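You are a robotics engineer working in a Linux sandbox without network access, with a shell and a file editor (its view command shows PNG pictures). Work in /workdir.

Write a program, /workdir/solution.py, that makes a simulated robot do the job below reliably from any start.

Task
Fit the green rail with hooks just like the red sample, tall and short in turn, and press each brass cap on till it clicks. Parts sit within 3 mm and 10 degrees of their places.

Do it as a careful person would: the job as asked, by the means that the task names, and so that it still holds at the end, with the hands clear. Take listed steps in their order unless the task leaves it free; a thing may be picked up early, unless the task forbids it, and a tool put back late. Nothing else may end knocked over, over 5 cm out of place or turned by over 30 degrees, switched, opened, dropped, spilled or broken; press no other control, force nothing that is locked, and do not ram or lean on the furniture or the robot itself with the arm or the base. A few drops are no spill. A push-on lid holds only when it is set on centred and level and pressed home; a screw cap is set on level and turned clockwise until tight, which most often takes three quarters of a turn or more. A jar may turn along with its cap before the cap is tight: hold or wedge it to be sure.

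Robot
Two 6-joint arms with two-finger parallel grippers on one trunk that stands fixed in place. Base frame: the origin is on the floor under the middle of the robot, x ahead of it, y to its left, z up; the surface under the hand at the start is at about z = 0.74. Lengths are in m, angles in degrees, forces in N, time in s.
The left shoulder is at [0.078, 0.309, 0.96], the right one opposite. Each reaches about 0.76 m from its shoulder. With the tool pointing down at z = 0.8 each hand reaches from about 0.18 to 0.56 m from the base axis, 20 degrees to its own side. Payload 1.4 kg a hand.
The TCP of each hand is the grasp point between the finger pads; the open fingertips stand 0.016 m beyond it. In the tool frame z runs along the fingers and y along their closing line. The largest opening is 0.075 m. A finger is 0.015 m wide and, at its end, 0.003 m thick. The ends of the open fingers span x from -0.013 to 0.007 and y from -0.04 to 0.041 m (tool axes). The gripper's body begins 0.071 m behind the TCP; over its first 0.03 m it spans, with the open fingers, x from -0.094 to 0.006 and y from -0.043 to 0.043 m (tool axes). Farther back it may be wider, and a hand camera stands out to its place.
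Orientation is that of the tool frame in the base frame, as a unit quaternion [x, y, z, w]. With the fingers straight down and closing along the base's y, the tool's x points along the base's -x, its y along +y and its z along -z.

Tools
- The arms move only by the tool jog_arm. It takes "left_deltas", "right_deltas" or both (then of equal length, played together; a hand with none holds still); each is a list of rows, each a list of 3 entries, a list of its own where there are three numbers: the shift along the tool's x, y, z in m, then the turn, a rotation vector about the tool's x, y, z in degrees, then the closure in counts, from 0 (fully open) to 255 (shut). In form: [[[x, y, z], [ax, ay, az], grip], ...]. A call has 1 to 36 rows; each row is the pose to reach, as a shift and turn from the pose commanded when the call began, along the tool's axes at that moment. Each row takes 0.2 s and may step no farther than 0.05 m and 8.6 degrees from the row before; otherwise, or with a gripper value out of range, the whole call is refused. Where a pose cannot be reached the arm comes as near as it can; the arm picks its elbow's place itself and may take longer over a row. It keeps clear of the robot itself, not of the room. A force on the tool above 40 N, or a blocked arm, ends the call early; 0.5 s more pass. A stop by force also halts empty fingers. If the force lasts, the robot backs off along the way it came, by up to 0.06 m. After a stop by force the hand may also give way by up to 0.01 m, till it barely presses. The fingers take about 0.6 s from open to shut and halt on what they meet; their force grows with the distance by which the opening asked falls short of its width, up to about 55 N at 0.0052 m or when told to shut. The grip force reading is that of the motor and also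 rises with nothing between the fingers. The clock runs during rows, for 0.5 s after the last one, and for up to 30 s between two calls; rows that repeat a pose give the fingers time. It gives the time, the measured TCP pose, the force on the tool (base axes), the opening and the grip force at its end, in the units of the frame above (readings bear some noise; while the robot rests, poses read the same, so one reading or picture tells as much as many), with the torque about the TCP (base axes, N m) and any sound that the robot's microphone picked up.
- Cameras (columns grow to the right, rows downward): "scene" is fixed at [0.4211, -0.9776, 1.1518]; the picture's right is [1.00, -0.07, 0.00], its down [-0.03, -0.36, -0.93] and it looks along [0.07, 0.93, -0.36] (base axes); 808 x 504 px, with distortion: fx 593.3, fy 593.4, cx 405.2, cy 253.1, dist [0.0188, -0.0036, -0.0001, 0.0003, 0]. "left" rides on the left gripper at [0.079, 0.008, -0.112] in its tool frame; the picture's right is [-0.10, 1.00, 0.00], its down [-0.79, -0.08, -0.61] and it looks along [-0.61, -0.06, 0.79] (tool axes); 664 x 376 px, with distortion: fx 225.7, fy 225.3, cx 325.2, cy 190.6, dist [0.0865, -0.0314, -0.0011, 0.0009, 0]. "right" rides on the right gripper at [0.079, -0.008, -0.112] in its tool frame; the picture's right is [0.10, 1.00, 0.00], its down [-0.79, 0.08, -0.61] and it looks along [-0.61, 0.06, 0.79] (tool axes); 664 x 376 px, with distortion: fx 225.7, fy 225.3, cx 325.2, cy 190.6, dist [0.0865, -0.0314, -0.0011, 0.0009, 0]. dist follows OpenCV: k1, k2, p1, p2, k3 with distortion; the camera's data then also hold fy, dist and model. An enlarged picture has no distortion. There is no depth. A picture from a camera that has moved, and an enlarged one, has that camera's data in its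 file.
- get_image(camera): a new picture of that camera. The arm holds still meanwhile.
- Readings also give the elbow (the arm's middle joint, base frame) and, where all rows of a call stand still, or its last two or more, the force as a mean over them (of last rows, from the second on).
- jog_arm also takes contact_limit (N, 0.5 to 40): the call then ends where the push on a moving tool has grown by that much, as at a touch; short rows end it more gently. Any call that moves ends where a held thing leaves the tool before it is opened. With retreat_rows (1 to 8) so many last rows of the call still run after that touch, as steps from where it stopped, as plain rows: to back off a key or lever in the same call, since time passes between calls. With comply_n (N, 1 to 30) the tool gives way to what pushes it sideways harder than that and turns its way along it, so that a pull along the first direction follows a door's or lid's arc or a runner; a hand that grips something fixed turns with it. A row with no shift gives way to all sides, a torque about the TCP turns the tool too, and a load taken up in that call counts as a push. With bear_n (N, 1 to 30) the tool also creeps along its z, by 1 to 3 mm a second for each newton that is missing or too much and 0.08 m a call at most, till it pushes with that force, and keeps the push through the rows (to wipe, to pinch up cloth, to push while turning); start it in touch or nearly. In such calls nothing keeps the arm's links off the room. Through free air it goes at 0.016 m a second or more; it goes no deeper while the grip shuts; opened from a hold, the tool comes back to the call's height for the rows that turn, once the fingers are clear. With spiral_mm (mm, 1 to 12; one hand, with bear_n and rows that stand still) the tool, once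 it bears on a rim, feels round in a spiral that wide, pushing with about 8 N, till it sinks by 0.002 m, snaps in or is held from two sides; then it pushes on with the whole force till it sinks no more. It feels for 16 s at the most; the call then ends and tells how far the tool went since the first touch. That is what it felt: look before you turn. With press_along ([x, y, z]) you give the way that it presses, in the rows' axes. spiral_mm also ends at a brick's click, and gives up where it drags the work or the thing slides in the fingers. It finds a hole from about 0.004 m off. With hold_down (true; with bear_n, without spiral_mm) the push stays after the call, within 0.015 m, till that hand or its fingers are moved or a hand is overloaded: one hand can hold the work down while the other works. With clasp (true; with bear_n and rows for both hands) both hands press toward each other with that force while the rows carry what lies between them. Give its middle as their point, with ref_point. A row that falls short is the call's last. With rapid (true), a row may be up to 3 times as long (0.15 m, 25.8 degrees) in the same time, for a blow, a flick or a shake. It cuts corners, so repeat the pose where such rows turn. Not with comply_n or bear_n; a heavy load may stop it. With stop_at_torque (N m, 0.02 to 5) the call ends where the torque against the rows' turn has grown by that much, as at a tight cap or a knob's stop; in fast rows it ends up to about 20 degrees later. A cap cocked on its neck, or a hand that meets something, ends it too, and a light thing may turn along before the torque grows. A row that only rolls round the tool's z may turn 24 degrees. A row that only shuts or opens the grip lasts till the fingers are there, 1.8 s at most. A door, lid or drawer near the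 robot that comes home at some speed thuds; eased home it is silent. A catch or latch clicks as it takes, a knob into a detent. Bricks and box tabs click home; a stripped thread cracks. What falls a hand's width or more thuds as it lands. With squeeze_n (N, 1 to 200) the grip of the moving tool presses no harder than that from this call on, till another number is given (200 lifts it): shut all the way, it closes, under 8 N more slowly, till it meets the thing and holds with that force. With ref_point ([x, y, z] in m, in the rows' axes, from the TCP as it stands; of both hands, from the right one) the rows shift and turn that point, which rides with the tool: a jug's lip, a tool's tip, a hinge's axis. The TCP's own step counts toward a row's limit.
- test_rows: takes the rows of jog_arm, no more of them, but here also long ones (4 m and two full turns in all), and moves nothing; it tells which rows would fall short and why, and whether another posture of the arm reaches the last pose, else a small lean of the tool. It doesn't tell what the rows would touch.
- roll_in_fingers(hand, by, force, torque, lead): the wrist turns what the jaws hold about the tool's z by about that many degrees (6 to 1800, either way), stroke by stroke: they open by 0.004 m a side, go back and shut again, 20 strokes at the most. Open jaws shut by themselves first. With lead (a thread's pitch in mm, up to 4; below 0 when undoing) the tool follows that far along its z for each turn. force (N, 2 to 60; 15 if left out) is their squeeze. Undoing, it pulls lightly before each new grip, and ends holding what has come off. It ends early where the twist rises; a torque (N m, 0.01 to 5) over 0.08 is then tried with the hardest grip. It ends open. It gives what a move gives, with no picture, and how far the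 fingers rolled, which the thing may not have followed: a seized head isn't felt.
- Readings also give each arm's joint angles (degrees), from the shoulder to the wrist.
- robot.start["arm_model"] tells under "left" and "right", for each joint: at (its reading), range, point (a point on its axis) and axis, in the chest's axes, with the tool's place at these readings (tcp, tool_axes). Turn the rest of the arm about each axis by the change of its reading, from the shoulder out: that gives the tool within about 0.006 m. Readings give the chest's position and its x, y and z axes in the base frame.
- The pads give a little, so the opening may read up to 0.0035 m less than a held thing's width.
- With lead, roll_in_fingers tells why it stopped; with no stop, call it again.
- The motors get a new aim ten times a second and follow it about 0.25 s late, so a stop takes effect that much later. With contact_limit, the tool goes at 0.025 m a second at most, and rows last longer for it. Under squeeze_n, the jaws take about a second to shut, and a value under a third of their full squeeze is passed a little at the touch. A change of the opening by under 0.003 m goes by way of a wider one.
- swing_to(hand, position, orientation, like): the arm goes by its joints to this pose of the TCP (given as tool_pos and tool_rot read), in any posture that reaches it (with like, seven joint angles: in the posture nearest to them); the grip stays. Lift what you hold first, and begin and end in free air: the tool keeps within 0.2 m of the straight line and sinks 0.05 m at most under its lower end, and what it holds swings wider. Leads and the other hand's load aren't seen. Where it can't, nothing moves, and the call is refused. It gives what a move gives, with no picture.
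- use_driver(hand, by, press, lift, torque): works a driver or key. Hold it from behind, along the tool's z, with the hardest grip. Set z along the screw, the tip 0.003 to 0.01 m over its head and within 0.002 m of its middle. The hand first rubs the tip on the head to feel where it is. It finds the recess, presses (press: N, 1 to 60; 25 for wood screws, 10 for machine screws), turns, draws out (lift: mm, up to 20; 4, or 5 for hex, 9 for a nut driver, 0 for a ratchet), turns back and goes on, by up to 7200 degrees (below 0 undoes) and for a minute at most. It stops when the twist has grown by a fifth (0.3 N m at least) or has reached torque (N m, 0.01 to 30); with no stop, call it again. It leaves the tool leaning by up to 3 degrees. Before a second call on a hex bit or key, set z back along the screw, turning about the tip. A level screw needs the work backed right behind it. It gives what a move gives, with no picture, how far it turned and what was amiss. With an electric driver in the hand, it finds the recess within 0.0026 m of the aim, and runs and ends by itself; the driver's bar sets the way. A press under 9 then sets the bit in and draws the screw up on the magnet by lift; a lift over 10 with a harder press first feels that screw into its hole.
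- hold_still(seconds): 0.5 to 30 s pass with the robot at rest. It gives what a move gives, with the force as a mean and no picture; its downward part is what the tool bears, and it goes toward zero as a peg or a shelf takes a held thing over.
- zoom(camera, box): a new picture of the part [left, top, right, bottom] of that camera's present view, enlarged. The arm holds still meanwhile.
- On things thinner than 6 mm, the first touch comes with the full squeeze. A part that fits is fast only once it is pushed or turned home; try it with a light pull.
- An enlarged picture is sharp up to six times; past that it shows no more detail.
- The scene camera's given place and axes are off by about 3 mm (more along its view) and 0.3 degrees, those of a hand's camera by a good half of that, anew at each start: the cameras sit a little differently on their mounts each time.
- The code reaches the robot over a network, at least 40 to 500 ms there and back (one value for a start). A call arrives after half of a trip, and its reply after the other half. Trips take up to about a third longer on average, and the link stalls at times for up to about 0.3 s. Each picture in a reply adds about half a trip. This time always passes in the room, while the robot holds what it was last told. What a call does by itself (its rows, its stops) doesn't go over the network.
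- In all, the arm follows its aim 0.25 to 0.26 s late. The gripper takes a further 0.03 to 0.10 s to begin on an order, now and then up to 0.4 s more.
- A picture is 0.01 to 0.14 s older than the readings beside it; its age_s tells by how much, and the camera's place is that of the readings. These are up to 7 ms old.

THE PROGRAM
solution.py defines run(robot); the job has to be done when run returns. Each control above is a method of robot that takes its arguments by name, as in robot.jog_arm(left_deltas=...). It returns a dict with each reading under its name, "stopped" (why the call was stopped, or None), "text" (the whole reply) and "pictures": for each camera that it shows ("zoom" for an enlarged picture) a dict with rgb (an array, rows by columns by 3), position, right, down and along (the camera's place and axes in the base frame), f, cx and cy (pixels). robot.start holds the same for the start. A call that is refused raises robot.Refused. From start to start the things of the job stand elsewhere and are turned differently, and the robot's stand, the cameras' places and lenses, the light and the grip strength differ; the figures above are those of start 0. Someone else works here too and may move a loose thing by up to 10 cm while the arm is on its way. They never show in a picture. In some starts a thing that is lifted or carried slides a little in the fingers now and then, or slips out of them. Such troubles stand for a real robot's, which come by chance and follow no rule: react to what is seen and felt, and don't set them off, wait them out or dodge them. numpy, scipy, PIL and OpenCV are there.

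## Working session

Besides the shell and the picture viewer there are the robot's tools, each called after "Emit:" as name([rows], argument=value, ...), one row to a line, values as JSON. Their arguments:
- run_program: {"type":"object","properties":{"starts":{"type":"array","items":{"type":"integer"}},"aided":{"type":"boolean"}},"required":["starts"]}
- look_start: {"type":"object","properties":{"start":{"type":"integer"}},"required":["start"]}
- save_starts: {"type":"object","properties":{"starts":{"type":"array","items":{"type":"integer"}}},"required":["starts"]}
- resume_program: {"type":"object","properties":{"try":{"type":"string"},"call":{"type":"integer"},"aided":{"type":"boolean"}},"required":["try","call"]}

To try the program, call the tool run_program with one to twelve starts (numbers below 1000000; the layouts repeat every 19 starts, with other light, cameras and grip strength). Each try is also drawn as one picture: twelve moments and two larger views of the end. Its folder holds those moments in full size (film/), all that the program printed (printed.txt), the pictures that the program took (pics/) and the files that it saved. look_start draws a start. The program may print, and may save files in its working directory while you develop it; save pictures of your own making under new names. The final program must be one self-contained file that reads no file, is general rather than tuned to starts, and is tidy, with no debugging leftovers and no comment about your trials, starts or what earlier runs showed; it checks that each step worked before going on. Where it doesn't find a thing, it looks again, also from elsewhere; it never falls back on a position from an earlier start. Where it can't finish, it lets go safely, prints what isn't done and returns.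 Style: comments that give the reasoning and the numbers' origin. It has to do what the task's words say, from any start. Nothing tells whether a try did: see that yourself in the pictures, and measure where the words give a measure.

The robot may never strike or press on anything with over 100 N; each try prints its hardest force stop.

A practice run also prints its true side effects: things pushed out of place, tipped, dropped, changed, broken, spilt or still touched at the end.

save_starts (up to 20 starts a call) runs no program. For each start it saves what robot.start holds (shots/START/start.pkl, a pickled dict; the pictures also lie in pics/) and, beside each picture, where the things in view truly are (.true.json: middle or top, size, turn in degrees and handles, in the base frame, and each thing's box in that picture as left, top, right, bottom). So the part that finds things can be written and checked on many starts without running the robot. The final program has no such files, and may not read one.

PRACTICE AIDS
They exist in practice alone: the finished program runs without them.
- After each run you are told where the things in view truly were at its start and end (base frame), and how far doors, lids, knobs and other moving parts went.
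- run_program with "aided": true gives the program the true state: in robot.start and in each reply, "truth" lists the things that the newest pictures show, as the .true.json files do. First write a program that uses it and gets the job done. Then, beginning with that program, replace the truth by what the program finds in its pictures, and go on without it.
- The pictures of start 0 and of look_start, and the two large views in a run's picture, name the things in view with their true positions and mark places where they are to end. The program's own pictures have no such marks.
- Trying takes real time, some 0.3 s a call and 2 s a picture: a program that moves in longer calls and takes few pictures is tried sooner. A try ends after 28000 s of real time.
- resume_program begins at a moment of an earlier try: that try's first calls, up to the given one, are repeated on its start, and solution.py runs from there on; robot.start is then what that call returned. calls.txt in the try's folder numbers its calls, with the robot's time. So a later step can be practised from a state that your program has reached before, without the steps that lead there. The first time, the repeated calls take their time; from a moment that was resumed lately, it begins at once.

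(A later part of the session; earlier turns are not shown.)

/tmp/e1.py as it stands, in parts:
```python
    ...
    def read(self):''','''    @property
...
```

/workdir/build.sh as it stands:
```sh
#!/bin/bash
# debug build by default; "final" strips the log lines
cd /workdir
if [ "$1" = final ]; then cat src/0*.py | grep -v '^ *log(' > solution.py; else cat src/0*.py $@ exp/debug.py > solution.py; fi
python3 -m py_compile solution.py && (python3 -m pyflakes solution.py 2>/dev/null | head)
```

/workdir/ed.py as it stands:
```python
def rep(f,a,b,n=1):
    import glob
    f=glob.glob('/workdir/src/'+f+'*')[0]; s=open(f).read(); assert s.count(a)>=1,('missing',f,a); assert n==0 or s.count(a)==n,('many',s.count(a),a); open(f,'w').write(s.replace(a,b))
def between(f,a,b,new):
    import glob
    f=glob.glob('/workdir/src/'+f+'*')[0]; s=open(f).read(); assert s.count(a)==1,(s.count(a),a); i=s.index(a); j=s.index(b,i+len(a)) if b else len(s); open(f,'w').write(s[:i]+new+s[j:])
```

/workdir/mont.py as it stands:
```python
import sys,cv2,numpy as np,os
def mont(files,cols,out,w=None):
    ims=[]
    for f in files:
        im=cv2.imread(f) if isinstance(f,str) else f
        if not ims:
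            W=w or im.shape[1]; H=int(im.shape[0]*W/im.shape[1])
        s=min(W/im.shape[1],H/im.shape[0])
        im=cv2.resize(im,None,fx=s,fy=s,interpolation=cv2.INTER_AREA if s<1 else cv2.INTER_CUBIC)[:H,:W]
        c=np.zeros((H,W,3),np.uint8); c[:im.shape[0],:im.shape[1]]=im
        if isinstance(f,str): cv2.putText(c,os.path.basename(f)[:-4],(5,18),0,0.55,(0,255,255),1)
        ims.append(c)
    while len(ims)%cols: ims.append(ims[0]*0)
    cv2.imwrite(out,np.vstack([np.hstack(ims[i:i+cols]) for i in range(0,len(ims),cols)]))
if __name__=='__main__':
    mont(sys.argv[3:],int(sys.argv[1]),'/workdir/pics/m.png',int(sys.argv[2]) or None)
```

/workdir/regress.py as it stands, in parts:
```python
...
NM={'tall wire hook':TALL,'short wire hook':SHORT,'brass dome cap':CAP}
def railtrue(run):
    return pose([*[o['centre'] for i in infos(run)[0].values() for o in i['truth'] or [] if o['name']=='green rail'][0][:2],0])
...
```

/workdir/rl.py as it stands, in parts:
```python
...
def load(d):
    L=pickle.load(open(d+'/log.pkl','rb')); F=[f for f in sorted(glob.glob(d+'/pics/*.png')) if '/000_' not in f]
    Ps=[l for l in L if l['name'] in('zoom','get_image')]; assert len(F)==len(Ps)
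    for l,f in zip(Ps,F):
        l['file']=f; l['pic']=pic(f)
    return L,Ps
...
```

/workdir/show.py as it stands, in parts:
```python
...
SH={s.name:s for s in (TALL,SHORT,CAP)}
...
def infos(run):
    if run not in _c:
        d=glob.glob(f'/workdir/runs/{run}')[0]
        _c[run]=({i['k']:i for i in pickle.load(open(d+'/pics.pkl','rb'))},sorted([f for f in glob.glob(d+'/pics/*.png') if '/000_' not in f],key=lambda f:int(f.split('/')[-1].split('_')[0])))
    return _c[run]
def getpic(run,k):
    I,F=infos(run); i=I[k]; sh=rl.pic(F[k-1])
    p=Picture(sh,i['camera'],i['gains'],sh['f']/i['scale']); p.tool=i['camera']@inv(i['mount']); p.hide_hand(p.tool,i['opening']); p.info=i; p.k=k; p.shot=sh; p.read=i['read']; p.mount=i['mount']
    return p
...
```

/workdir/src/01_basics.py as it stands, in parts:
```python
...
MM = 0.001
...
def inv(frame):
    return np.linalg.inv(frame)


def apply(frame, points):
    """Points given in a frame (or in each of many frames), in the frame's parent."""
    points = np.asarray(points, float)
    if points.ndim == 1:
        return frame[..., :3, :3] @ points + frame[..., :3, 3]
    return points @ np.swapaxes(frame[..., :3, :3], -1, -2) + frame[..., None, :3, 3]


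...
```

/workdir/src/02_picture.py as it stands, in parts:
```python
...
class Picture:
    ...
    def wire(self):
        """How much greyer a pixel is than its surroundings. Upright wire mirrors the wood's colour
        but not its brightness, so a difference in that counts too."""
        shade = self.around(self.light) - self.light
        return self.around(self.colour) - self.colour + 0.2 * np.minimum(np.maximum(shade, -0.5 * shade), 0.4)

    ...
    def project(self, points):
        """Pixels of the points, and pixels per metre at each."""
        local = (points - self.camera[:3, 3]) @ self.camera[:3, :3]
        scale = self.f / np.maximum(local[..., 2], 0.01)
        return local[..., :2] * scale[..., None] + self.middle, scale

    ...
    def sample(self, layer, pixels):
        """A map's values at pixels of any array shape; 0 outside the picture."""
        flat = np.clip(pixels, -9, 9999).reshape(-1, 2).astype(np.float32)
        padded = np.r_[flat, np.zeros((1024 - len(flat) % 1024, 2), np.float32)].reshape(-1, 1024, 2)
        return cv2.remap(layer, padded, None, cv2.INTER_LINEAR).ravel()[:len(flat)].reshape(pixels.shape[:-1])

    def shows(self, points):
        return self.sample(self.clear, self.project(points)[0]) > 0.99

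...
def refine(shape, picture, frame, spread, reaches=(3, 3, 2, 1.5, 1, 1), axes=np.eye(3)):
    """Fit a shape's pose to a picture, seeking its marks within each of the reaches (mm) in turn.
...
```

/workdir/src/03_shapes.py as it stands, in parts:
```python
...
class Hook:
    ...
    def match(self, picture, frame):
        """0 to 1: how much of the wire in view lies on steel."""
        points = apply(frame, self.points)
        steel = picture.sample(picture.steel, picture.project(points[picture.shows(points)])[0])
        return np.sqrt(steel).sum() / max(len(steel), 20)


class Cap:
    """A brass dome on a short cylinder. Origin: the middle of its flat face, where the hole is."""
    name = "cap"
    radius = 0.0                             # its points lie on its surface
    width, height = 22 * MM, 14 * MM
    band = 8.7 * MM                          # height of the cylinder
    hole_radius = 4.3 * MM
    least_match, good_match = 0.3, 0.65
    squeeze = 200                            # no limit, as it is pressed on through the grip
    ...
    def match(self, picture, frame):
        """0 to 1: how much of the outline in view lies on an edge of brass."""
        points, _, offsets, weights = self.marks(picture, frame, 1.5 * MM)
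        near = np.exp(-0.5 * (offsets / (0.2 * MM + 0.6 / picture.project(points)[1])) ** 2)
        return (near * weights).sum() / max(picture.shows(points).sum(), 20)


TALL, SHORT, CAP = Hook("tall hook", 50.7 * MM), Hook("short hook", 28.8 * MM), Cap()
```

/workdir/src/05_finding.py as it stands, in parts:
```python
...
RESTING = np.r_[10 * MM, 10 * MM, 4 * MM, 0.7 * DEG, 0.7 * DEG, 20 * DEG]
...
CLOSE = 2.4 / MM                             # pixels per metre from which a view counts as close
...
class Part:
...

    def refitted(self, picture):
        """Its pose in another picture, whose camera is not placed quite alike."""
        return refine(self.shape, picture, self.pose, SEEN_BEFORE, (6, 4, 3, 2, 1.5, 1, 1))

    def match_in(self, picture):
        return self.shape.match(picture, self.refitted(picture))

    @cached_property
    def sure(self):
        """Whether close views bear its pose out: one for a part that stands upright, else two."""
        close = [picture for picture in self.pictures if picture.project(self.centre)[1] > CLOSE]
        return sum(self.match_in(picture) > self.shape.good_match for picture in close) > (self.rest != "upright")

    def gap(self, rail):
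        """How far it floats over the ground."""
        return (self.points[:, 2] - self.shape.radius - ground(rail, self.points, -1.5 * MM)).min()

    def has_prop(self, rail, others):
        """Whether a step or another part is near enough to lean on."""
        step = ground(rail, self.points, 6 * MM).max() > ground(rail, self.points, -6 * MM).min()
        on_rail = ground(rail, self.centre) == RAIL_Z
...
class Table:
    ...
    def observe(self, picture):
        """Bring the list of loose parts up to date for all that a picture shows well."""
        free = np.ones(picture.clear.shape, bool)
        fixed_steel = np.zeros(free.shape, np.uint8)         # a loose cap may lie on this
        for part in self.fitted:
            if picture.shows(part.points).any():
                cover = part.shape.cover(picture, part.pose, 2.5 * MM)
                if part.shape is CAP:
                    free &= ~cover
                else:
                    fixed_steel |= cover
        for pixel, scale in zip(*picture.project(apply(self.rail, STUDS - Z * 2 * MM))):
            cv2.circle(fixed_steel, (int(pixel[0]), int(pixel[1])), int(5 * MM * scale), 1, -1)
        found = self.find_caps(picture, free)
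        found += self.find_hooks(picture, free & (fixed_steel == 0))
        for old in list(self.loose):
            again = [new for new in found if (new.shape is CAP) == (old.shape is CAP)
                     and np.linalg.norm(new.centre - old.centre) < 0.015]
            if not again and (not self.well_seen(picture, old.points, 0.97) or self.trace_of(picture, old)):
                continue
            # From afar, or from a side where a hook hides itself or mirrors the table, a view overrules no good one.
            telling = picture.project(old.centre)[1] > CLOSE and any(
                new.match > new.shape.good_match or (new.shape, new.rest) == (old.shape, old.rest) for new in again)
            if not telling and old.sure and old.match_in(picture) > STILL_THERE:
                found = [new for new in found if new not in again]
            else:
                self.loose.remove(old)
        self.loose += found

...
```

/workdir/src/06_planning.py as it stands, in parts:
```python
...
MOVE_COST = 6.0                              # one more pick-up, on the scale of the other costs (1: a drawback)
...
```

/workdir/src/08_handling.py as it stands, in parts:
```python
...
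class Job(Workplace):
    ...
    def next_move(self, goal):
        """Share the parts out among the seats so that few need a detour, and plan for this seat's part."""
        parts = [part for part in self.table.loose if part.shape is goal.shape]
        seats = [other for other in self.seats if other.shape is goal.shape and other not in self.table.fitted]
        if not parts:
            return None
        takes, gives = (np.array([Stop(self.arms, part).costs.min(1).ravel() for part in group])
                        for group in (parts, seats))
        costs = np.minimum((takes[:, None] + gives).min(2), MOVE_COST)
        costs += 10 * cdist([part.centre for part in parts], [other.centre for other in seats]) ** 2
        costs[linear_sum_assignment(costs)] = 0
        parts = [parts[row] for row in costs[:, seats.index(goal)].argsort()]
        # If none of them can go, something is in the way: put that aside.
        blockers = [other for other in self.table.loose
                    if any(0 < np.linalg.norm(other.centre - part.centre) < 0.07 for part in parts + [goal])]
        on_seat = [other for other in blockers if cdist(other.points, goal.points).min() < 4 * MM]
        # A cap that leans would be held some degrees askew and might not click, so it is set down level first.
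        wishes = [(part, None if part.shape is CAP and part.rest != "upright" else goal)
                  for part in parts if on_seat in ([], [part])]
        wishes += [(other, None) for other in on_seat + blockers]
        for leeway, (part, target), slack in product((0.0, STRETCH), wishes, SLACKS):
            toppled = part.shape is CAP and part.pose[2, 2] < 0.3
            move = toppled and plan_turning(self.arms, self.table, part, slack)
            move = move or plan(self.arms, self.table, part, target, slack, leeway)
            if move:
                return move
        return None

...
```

View /workdir/pics/m.png

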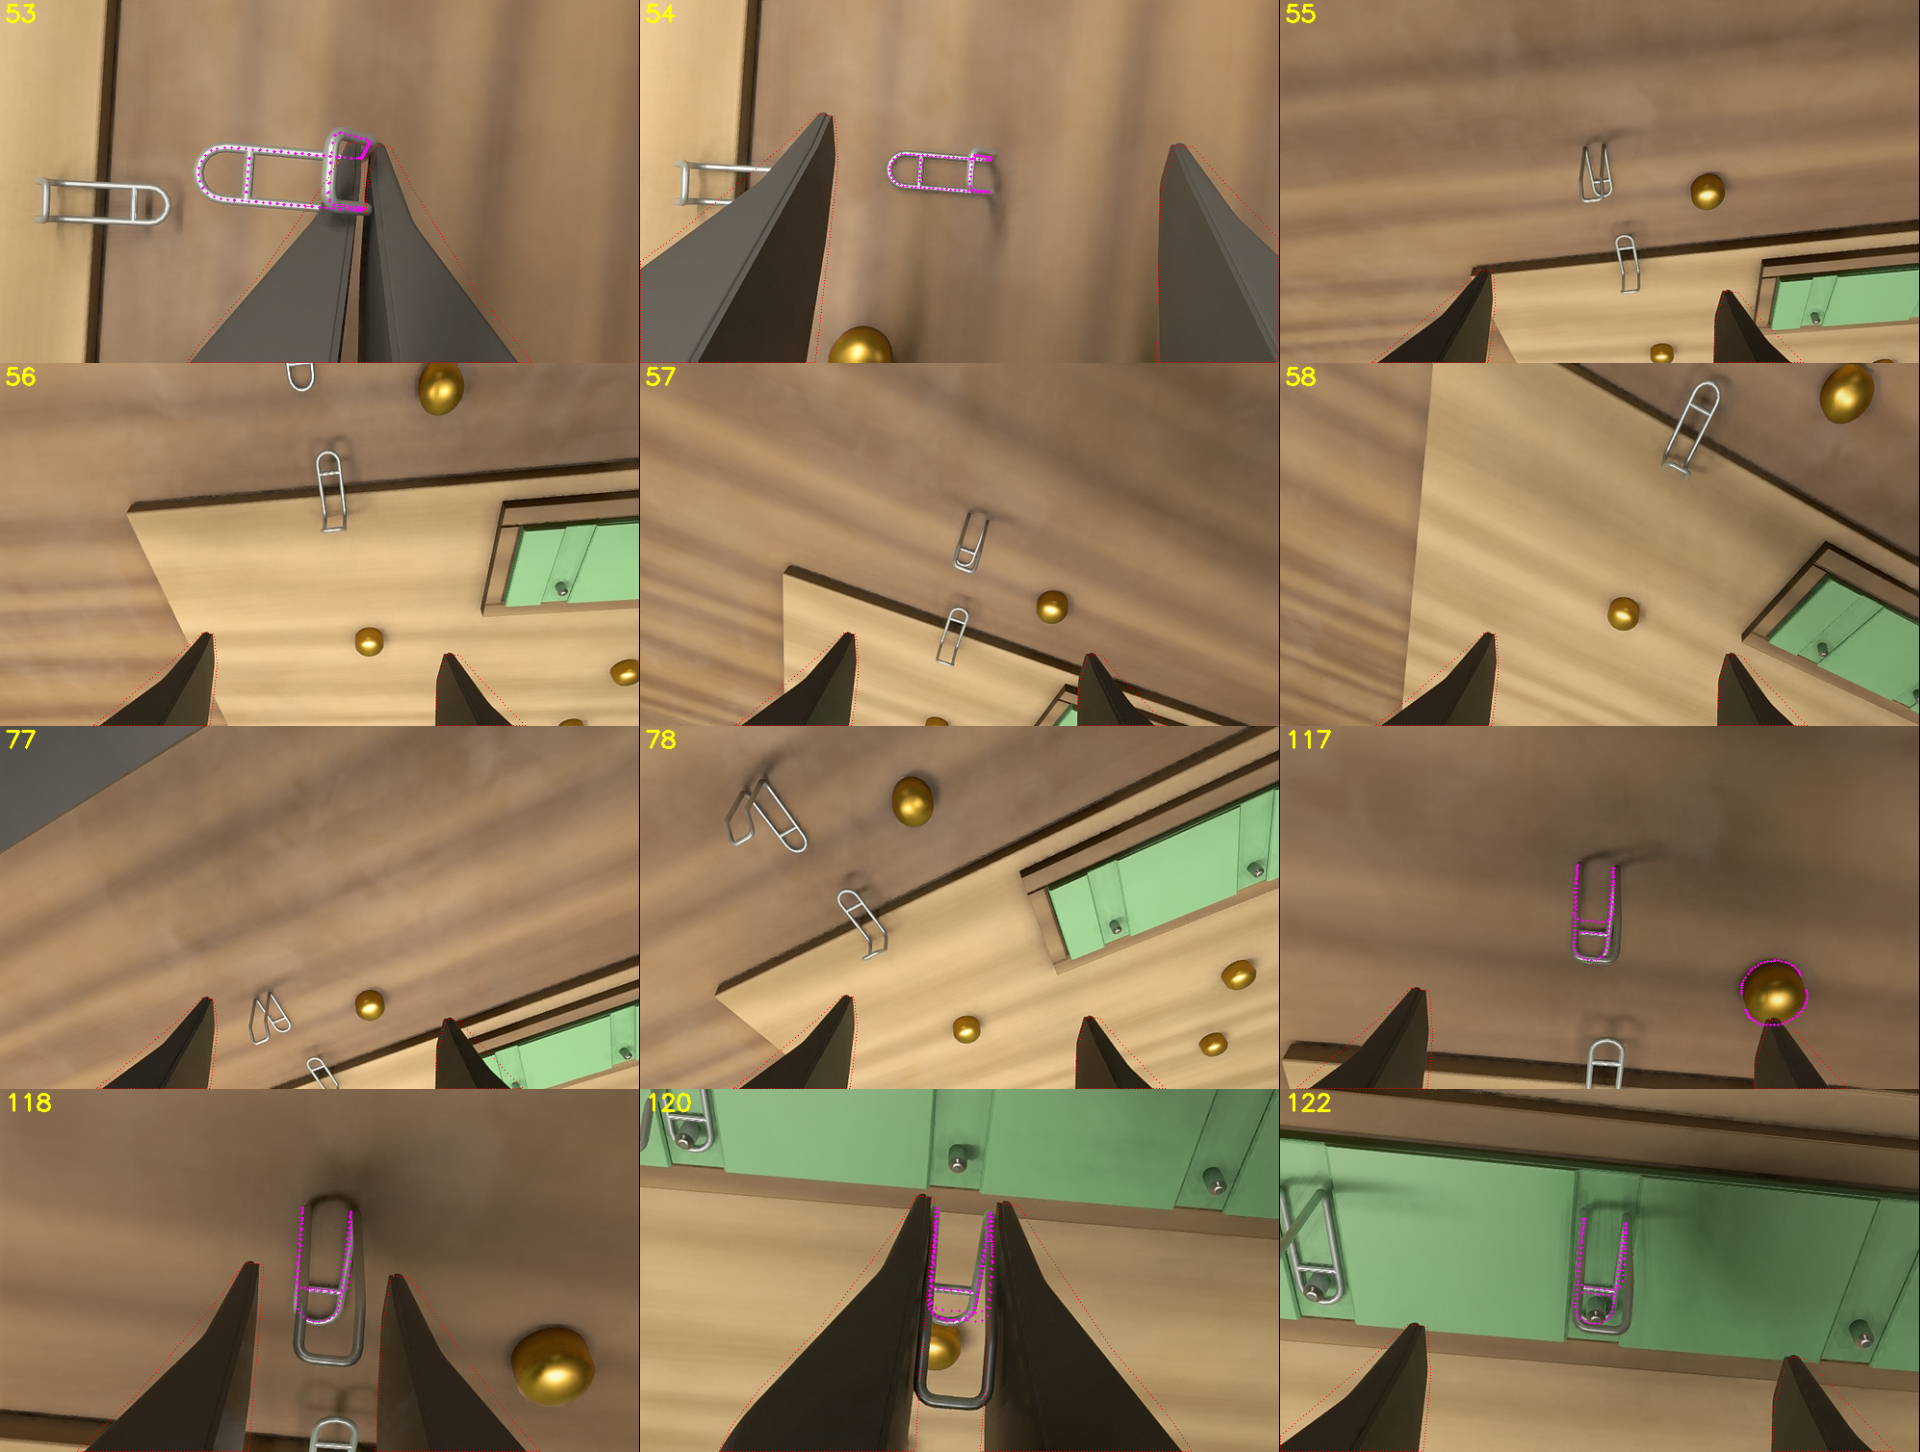

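```bash
cd /workdir && export OMP_NUM_THREADS=1 && ls runs/*/pics.pkl | sed 's/runs.//; s/_.*//' | uniq -c | tr '\n' ' '; cat > toptest.py <<'E'
exec(open('/workdir/regress.py').read().split("def one")[0])
def top(s,p,frame,d=2.5):
    twin=SHORT if s is TALL else TALL
    (px,sc),(ot,_)=(p.project(apply(frame,q.points)) for q in (s,twin))
    own=cdist(px,ot).min(1)>d*MM*sc
    st=np.sqrt(p.sample(p.steel,px[own])) if own.any() else np.zeros(0)
    return len(st), st.mean() if len(st) else 0
def one(a):
    run,k=a; cv2.setNumThreads(1); I=infos(run)[0][k]; out=[]
    hooks=[(SH[n],f) for n,f in I['draw'] if n!='cap']+[(SH[n],f) for n,f,r,_ in I['before'] if n!='cap']
    if not hooks or not I['truth']: return out
    p=getpic(run,k); rail=I['rail']; used=[]
    for s,f in hooks:
        c=apply(f,s.centre)
        if p.project(c)[1]<CLOSE or p.shows(apply(f,s.points)).mean()<0.8: continue
        os_=[(np.linalg.norm(apply(rail@inv(railtrue(run)),o['centre'])-c),i,o) for i,o in enumerate(I['truth']) if 'hook' in o['name'] and o['name'] in NM]
        if not os_: continue
        d,i,o=min(os_)
        if d>0.03 or i in used: continue
        used.append(i); true=NM[o['name']]; row=[]
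        for q in (true,SHORT if true is TALL else TALL):
            g=refine(q,p,f,RESTING,(5,4,3,2,1.5,1,1)); row+=[q.match(p,g),*top(q,p,g)]
        out.append((run,k,true is TALL,o['tilt'],*row))
    return out
if __name__=='__main__':
    runs=[r.split('/')[-2] for a in sys.argv[1:] for r in sorted(glob.glob('runs/'+a+'/pics.pkl'))]
    jobs=[(r,k) for r in runs for k,i in infos(r)[0].items() if 'rail' in i and 'before' in i]; t=time.time()
    R=sum(Pool(2).map(one,jobs,8),[]); pickle.dump(R,open('exp/top.pkl','wb')); print(len(jobs),len(R),time.time()-t)
E
timeout 570 python3 toptest.py '02*'
```

```text
      1 007       2 008       3 009       8 010      11 016      11 020      10 021      10 024       2 028 3449 790 24.53586506843567
```

```bash
cd /workdir && export OMP_NUM_THREADS=1 && timeout 500 python3 toptest.py '02*' '016*' && python3 - <<'E'
import pickle,numpy as np
R=pickle.load(open('/workdir/exp/top.pkl','rb'))
a=np.array([r[2:] for r in R],float)
for tall in (1,0):
  for up in (1,0):
    b=a[(a[:,0]==tall)&((a[:,1]<5)==up)]
    g=b[b[:,2]>.9]; w=b[b[:,5]>.9]
    print('tall' if tall else 'short','upright' if up else 'fallen',len(b),'good',len(g),'wrong good',len(w))
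    for n in (2,3,4):
      print('   n',n,[ (th,int(((g[:,3]>=n)&(g[:,4]>th)).sum()),int(((w[:,6]>=n)&(w[:,7]>th)).sum()),int(((b[:,6]>=n)&(b[:,7]>th)).sum())) for th in (.5,.6,.7,.8)])
for r in R:
    if r[7]>.85 and r[8]>=2 and r[9]>.5: print(r[:4],np.round(r[4:],2))
E
```

```text
3884 979 28.155306816101074
tall upright 483 good 351 wrong good 171
   n 2 [(0.5, 345, 5, 9), (0.6, 344, 5, 9), (0.7, 340, 5, 9), (0.8, 337, 5, 9)]
   n 3 [(0.5, 345, 5, 8), (0.6, 344, 5, 8), (0.7, 340, 5, 8), (0.8, 337, 5, 8)]
   n 4 [(0.5, 342, 5, 8), (0.6, 341, 5, 8), (0.7, 337, 5, 8), (0.8, 334, 5, 8)]
tall fallen 49 good 48 wrong good 25
   n 2 [(0.5, 47, 0, 0), (0.6, 44, 0, 0), (0.7, 43, 0, 0), (0.8, 43, 0, 0)]
   n 3 [(0.5, 47, 0, 0), (0.6, 44, 0, 0), (0.7, 43, 0, 0), (0.8, 43, 0, 0)]
   n 4 [(0.5, 47, 0, 0), (0.6, 44, 0, 0), (0.7, 43, 0, 0), (0.8, 43, 0, 0)]
short upright 399 good 321 wrong good 54
   n 2 [(0.5, 280, 0, 0), (0.6, 279, 0, 0), (0.7, 278, 0, 0), (0.8, 276, 0, 0)]
   n 3 [(0.5, 277, 0, 0), (0.6, 276, 0, 0), (0.7, 275, 0, 0), (0.8, 273, 0, 0)]
   n 4 [(0.5, 255, 0, 0), (0.6, 254, 0, 0), (0.7, 253, 0, 0), (0.8, 251, 0, 0)]
short fallen 48 good 47 wrong good 0
   n 2 [(0.5, 44, 0, 0), (0.6, 44, 0, 0), (0.7, 44, 0, 0), (0.8, 44, 0, 0)]
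   n 3 [(0.5, 44, 0, 0), (0.6, 44, 0, 0), (0.7, 44, 0, 0), (0.8, 44, 0, 0)]
   n 4 [(0.5, 44, 0, 0), (0.6, 44, 0, 0), (0.7, 44, 0, 0), (0.8, 44, 0, 0)]
('020_start28', 84, True, 0) [1.   8.   1.   0.92 4.   1.  ]
('021_start26', 134, True, 0) [0.98 8.   1.   0.93 4.   0.98]
('021_start35', 55, True, 0) [1.   8.   1.   0.94 4.   1.  ]
('024_start42', 85, True, 0) [1.   8.   1.   0.93 4.   1.  ]
('024_start48', 53, True, 0) [0.83 9.   1.   0.9  4.   0.88]
```

```bash
cd /workdir && export OMP_NUM_THREADS=1 && PYTHONPATH=. python3 - <<'E'
from ed import *
rep('03','''        return np.sqrt(steel).sum() / max(len(steel), 20)

''','''        return np.sqrt(steel).sum() / max(len(steel), 20)

    def shows_top(self, picture, frame):
        """Whether steel is seen where a hook of the other height has none. From straight above the two
        look alike, and from most sides a short hook's shape lies almost wholly on a tall one's wire."""
        pixels, scale = picture.project(apply(frame, self.points))
        others = picture.project(apply(frame, (SHORT if self is TALL else TALL).points))[0]
        own = pixels[cdist(pixels, others).min(1) > 2 * self.radius * scale]
        return len(own) >= 3 and np.sqrt(picture.sample(picture.steel, own)).mean() > 0.7

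''')
rep('05','''    @cached_property
    def sure(self):
        """Whether close views bear its pose out: one for a part that stands upright, else two."""
        close = [picture for picture in self.pictures if picture.project(self.centre)[1] > CLOSE]
        return sum(self.match_in(picture) > self.shape.good_match for picture in close) > (self.rest != "upright")
''','''    def borne_out(self, picture):
        """Whether a view is close, and shows its shape and pose clearly."""
        shape, frame = self.shape, self.refitted(picture)
        return (picture.project(self.centre)[1] > CLOSE and shape.match(picture, frame) > shape.good_match
                and (shape is CAP or shape.shows_top(picture, frame)))

    @cached_property
    def sure(self):
        """One clear view will do for a part that stands upright; any other takes two."""
        return sum(map(self.borne_out, self.pictures)) > (self.rest != "upright")
''')
rep('05','''                new.match > new.shape.good_match or (new.shape, new.rest) == (old.shape, old.rest) for new in again)''',
'''                new.borne_out(picture) or (new.shape, new.rest) == (old.shape, old.rest) for new in again)''')
rep('08','''        costs[linear_sum_assignment(costs)] = 0
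''','''        # If there are more of a kind than seats, one has been mistaken: a doubtful one is left over.
        costs[[not part.sure for part in parts]] += 2 * MOVE_COST
        costs[linear_sum_assignment(costs)] = 0
''')
E
cat runs/027_start1003/printed.txt; head -c 600 runs/027_start1003/calls.txt; grep -n -i "left the\|stop" runs/027_start1003/calls.txt | cut -c1-250 | head; cat runs/027_start1008/printed.txt
```

```text
Trying again: the short hook has slid in the fingers.
Trying again: stopped in row 1 (left hand): the held thing left the tool; the commanded pose is now the measured one.
Trying again: a part has slipped out of the fingers.
Trying again: stopped in row 1 (left hand): the held thing left the tool; the commanded pose is now the measured one.
1 2.3 s jog_arm
2 4.7 s jog_arm
3 8.8 s jog_arm
4 9.0 s zoom
5 9.3 s zoom
6 10.8 s jog_arm
7 10.9 s zoom
8 18.1 s jog_arm
9 18.3 s zoom
10 21.8 s jog_arm
11 21.9 s zoom
12 30.1 s jog_arm
13 34.1 s jog_arm
14 34.3 s zoom
15 39.6 s jog_arm
16 39.8 s zoom
17 47.9 s jog_arm
18 54.0 s jog_arm
19 54.2 s zoom
20 61.5 s jog_arm
21 61.7 s zoom
22 69.8 s jog_arm
23 72.1 s jog_arm
24 72.3 s zoom
25 79.2 s jog_arm
26 81.3 s jog_arm
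27 81.5 s zoom
28 87.3 s jog_arm
29 87.5 s zoom
30 90.9 s jog_arm
31 91.8 s jog_arm
32 92.7 s jog_arm
33 93.6 s jog_arm
34 94.5 s jog_arm
35 95.4 s jog_arm
36 96.3 s jog_arm
37Trying again: the short hook has slid in the fingers.
Trying again: stopped in row 9 (right hand): the held thing left the tool; the commanded pose is now the measured one.
Trying again: the cap has been moved.
```

```bash
cd /workdir && export OMP_NUM_THREADS=1 && python3 - <<'E'
import glob,json,numpy as np
F=sorted([f for f in glob.glob('runs/027_start1003/pics/*.json') if '/000_' not in f and 'true' not in f],key=lambda f:int(f.split('/')[-1].split('_')[0]))
print(len(F))
print(' '.join(f"{f.split('/')[-1].split('_')[0]}:{json.load(open(f))['f']/225.7:.1f}" for f in F[40:]))
E
```

```text
142
188:3.3 190:3.2 192:3.2 194:3.2 198:3.3 200:3.3 202:3.2 206:3.3 208:3.2 210:3.3 212:3.2 216:3.1 219:3.3 229:3.2 243:3.1 245:3.3 248:3.2 250:3.2 252:3.3 254:3.3 256:3.1 260:3.2 267:2.1 268:3.2 283:3.2 285:3.0 288:3.2 297:2.1 298:3.2 311:3.2 315:3.0 318:3.3 331:2.1 332:3.2 344:3.3 347:3.0 350:3.3 359:3.2 375:3.1 377:3.3 379:3.1 382:3.2 390:2.1 391:3.2 396:3.2 405:3.0 407:2.3 409:3.2 411:3.3 413:3.3 415:3.3 418:3.0 421:3.2 430:2.1 431:3.2 444:3.2 447:3.0 450:3.2 461:3.2 477:3.0 479:3.1 482:3.2 493:2.1 494:3.2 508:3.3 512:3.1 515:3.2 524:2.1 525:3.2 550:3.1 553:3.3 562:3.2 575:3.0 580:3.1 583:3.2 592:2.1 593:3.2 615:3.0 618:3.2 627:3.2 629:3.3 631:3.2 640:3.2 642:3.2 650:2.3 652:3.3 655:3.0 658:3.3 668:2.1 669:3.2 694:3.1 697:3.2 707:2.1 708:3.2 730:3.1 733:3.2 746:2.3 748:3.3 750:3.0 754:3.2 764:2.1 765:3.2
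```

View /workdir/runs/027_start1003/film.png

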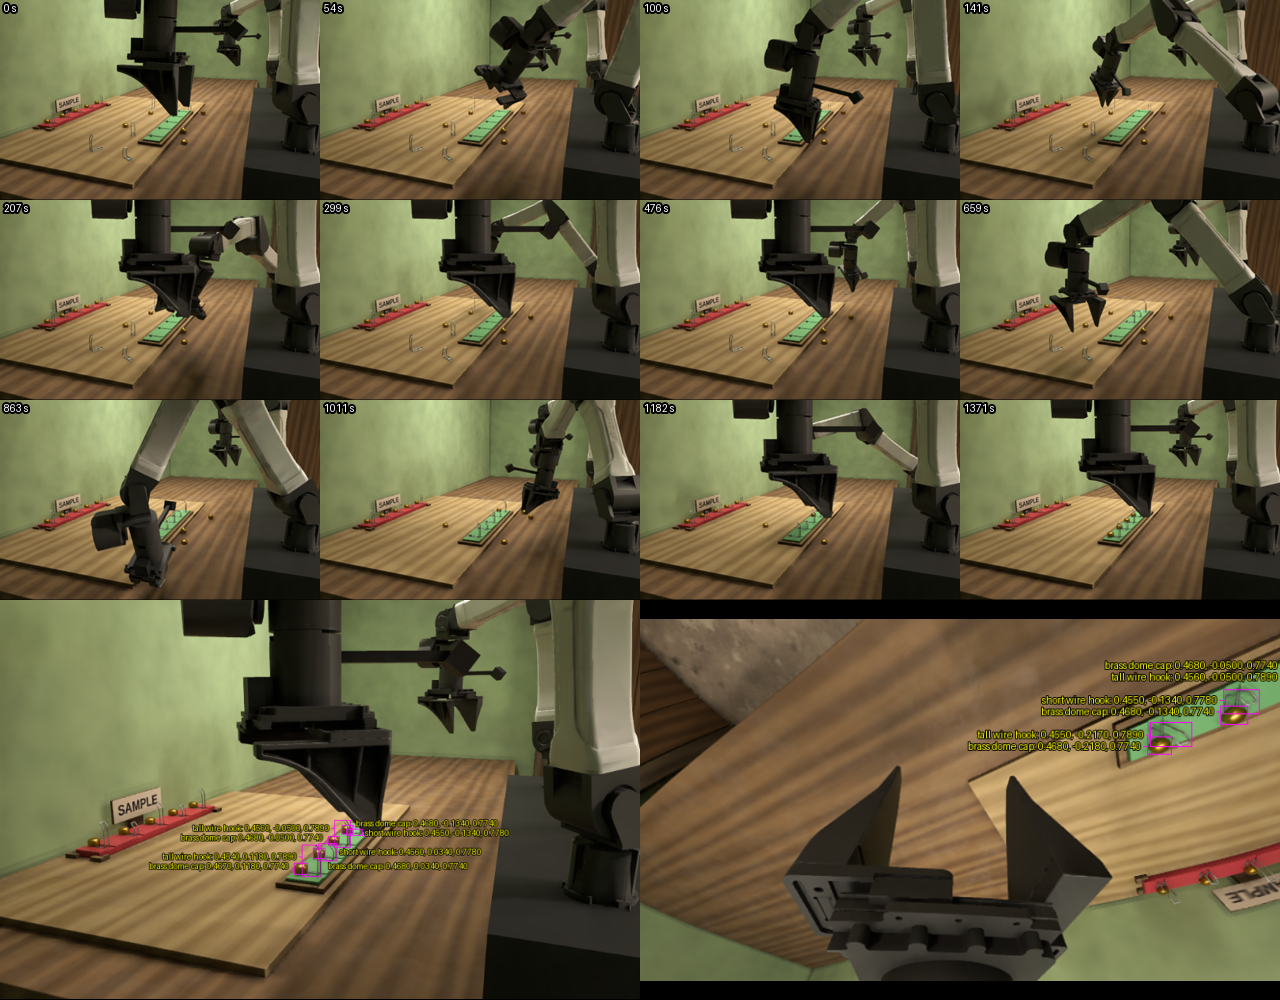

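```bash
cd /workdir && python3 mont.py 4 480 $(for k in 615 618 627 629 631 640 642 650 652 655 658 669 730 733 746 748; do echo runs/027_start1003/pics/${k}_zoom.png; done); sed -n '615,650p;730,746p' runs/027_start1003/calls.txt | tr '\n' ';'; grep -E "MOVE|shut|TROUBLE" runs/028_start1003/dbg.txt | tail -14 | cut -c1-150
```

```text
615 1185.2 s jog_arm;616 1186.3 s jog_arm;617 1187.4 s jog_arm;618 1188.5 s jog_arm;619 1189.6 s jog_arm;620 1190.5 s jog_arm;621 1191.4 s jog_arm;622 1192.3 s jog_arm;623 1193.2 s jog_arm;624 1194.0 s jog_arm;625 1194.9 s jog_arm;626 1195.8 s jog_arm;627 1196.7 s jog_arm;628 1197.6 s jog_arm;629 1198.5 s jog_arm;630 1199.4 s jog_arm;631 1200.3 s jog_arm;632 1201.2 s jog_arm;633 1202.5 s jog_arm;634 1205.2 s jog_arm;635 1206.7 s jog_arm;636 1221.3 s jog_arm;637 1229.2 s jog_arm;638 1231.9 s jog_arm;639 1232.1 s zoom;640 1233.6 s jog_arm;641 1236.9 s jog_arm;642 1237.1 s zoom;643 1238.3 s jog_arm;644 1240.0 s jog_arm;645 1241.1 s jog_arm;646 1242.4 s jog_arm;647 1243.3 s jog_arm;648 1247.5 s jog_arm;649 1255.5 s jog_arm;650 1256.9 s jog_arm;730 1356.4 s jog_arm;731 1358.7 s jog_arm;732 1360.0 s jog_arm;733 1361.3 s jog_arm;734 1362.5 s jog_arm;735 1363.8 s jog_arm;736 1364.9 s jog_arm;737 1371.2 s jog_arm;[441 854s] shut 20.5 22.0 miss [-0.6 -0.3 0.3]
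[452 878s] shut 20.8 22.0 miss [0.3 -0.7 -0.5]
[473 910s] MOVE 5 right cap upright [587.9 -183.4 759. ] w 22 lean 12 -> fitted [467.5 -222.5 773.4]
[489 941s] shut 20.6 22.0 miss [1.1 0.1 -1.2]
[516 975s] MOVE 6 left cap leaning [389.4 -24.8 752. ] w 22 lean 23 -> upright [310. 130. 747.]
[526 1004s] shut 20.5 22.0 miss [0.3 -0.8 0.1]
[543 1028s] MOVE 6 right cap upright [318. 10.2 747. ] w 22 lean 6 -> fitted [467.4 -138.5 773.4]
[556 1054s] shut 20.3 22.0 miss [-0.2 -0.6 -0.8]
[581 1084s] MOVE 7 right cap upright [363.6 74.6 747. ] w 22 lean 12 -> fitted [467.3 -54.5 773.4]
[591 1101s] shut 20.6 22.0 miss [0.2 0.5 -0.4]
[621 1134s] MOVE 8 left cap upright [609.8 16.4 759. ] w 22 lean 36 -> fitted [467.1 29.5 773.4]
[635 1171s] shut 20.8 22.0 miss [0.2 -0.6 0.8]
[661 1206s] MOVE 9 left cap upright [310.5 130.5 747. ] w 22 lean 6 -> fitted [467. 113.5 773.4]
[671 1221s] shut 20.1 22.0 miss [0.7 0.1 0.2]
```

View /workdir/pics/m.png

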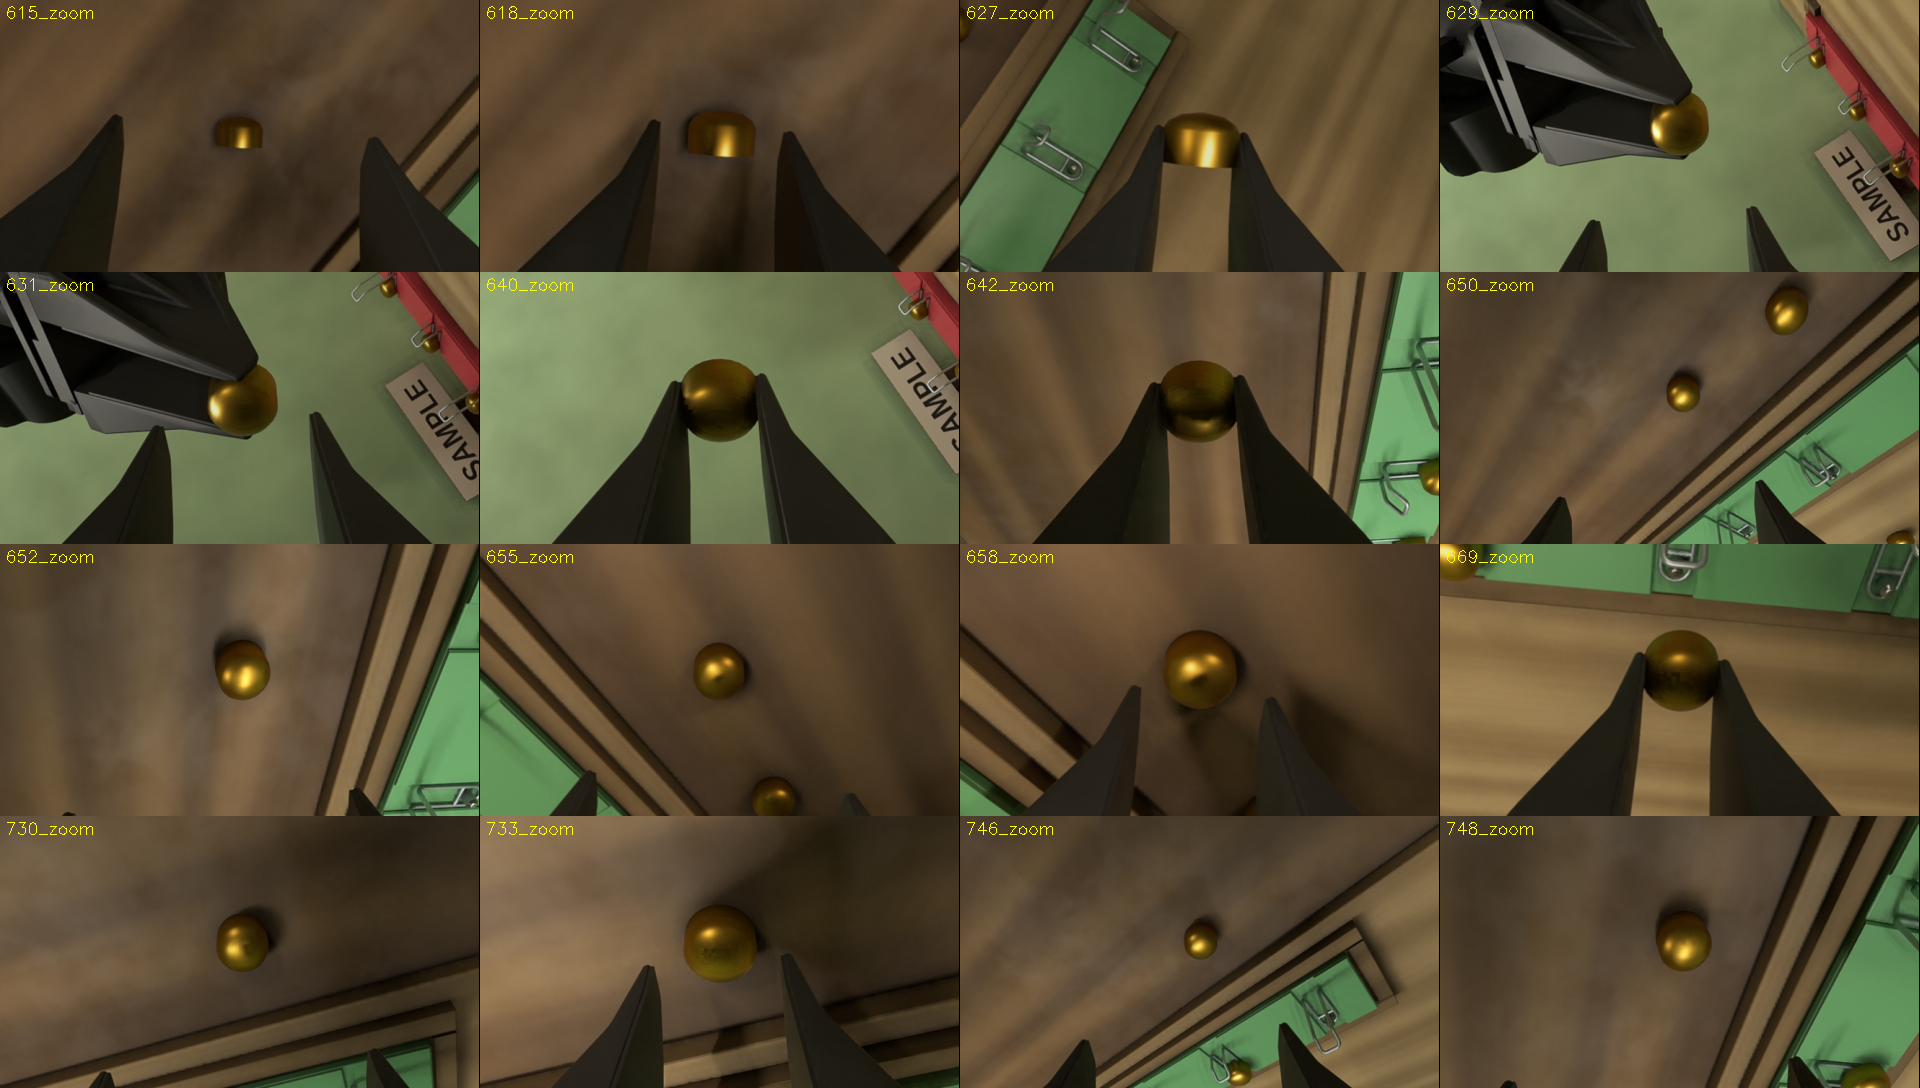

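```bash
cd /workdir && ./build.sh
```

```text
(no output)
```

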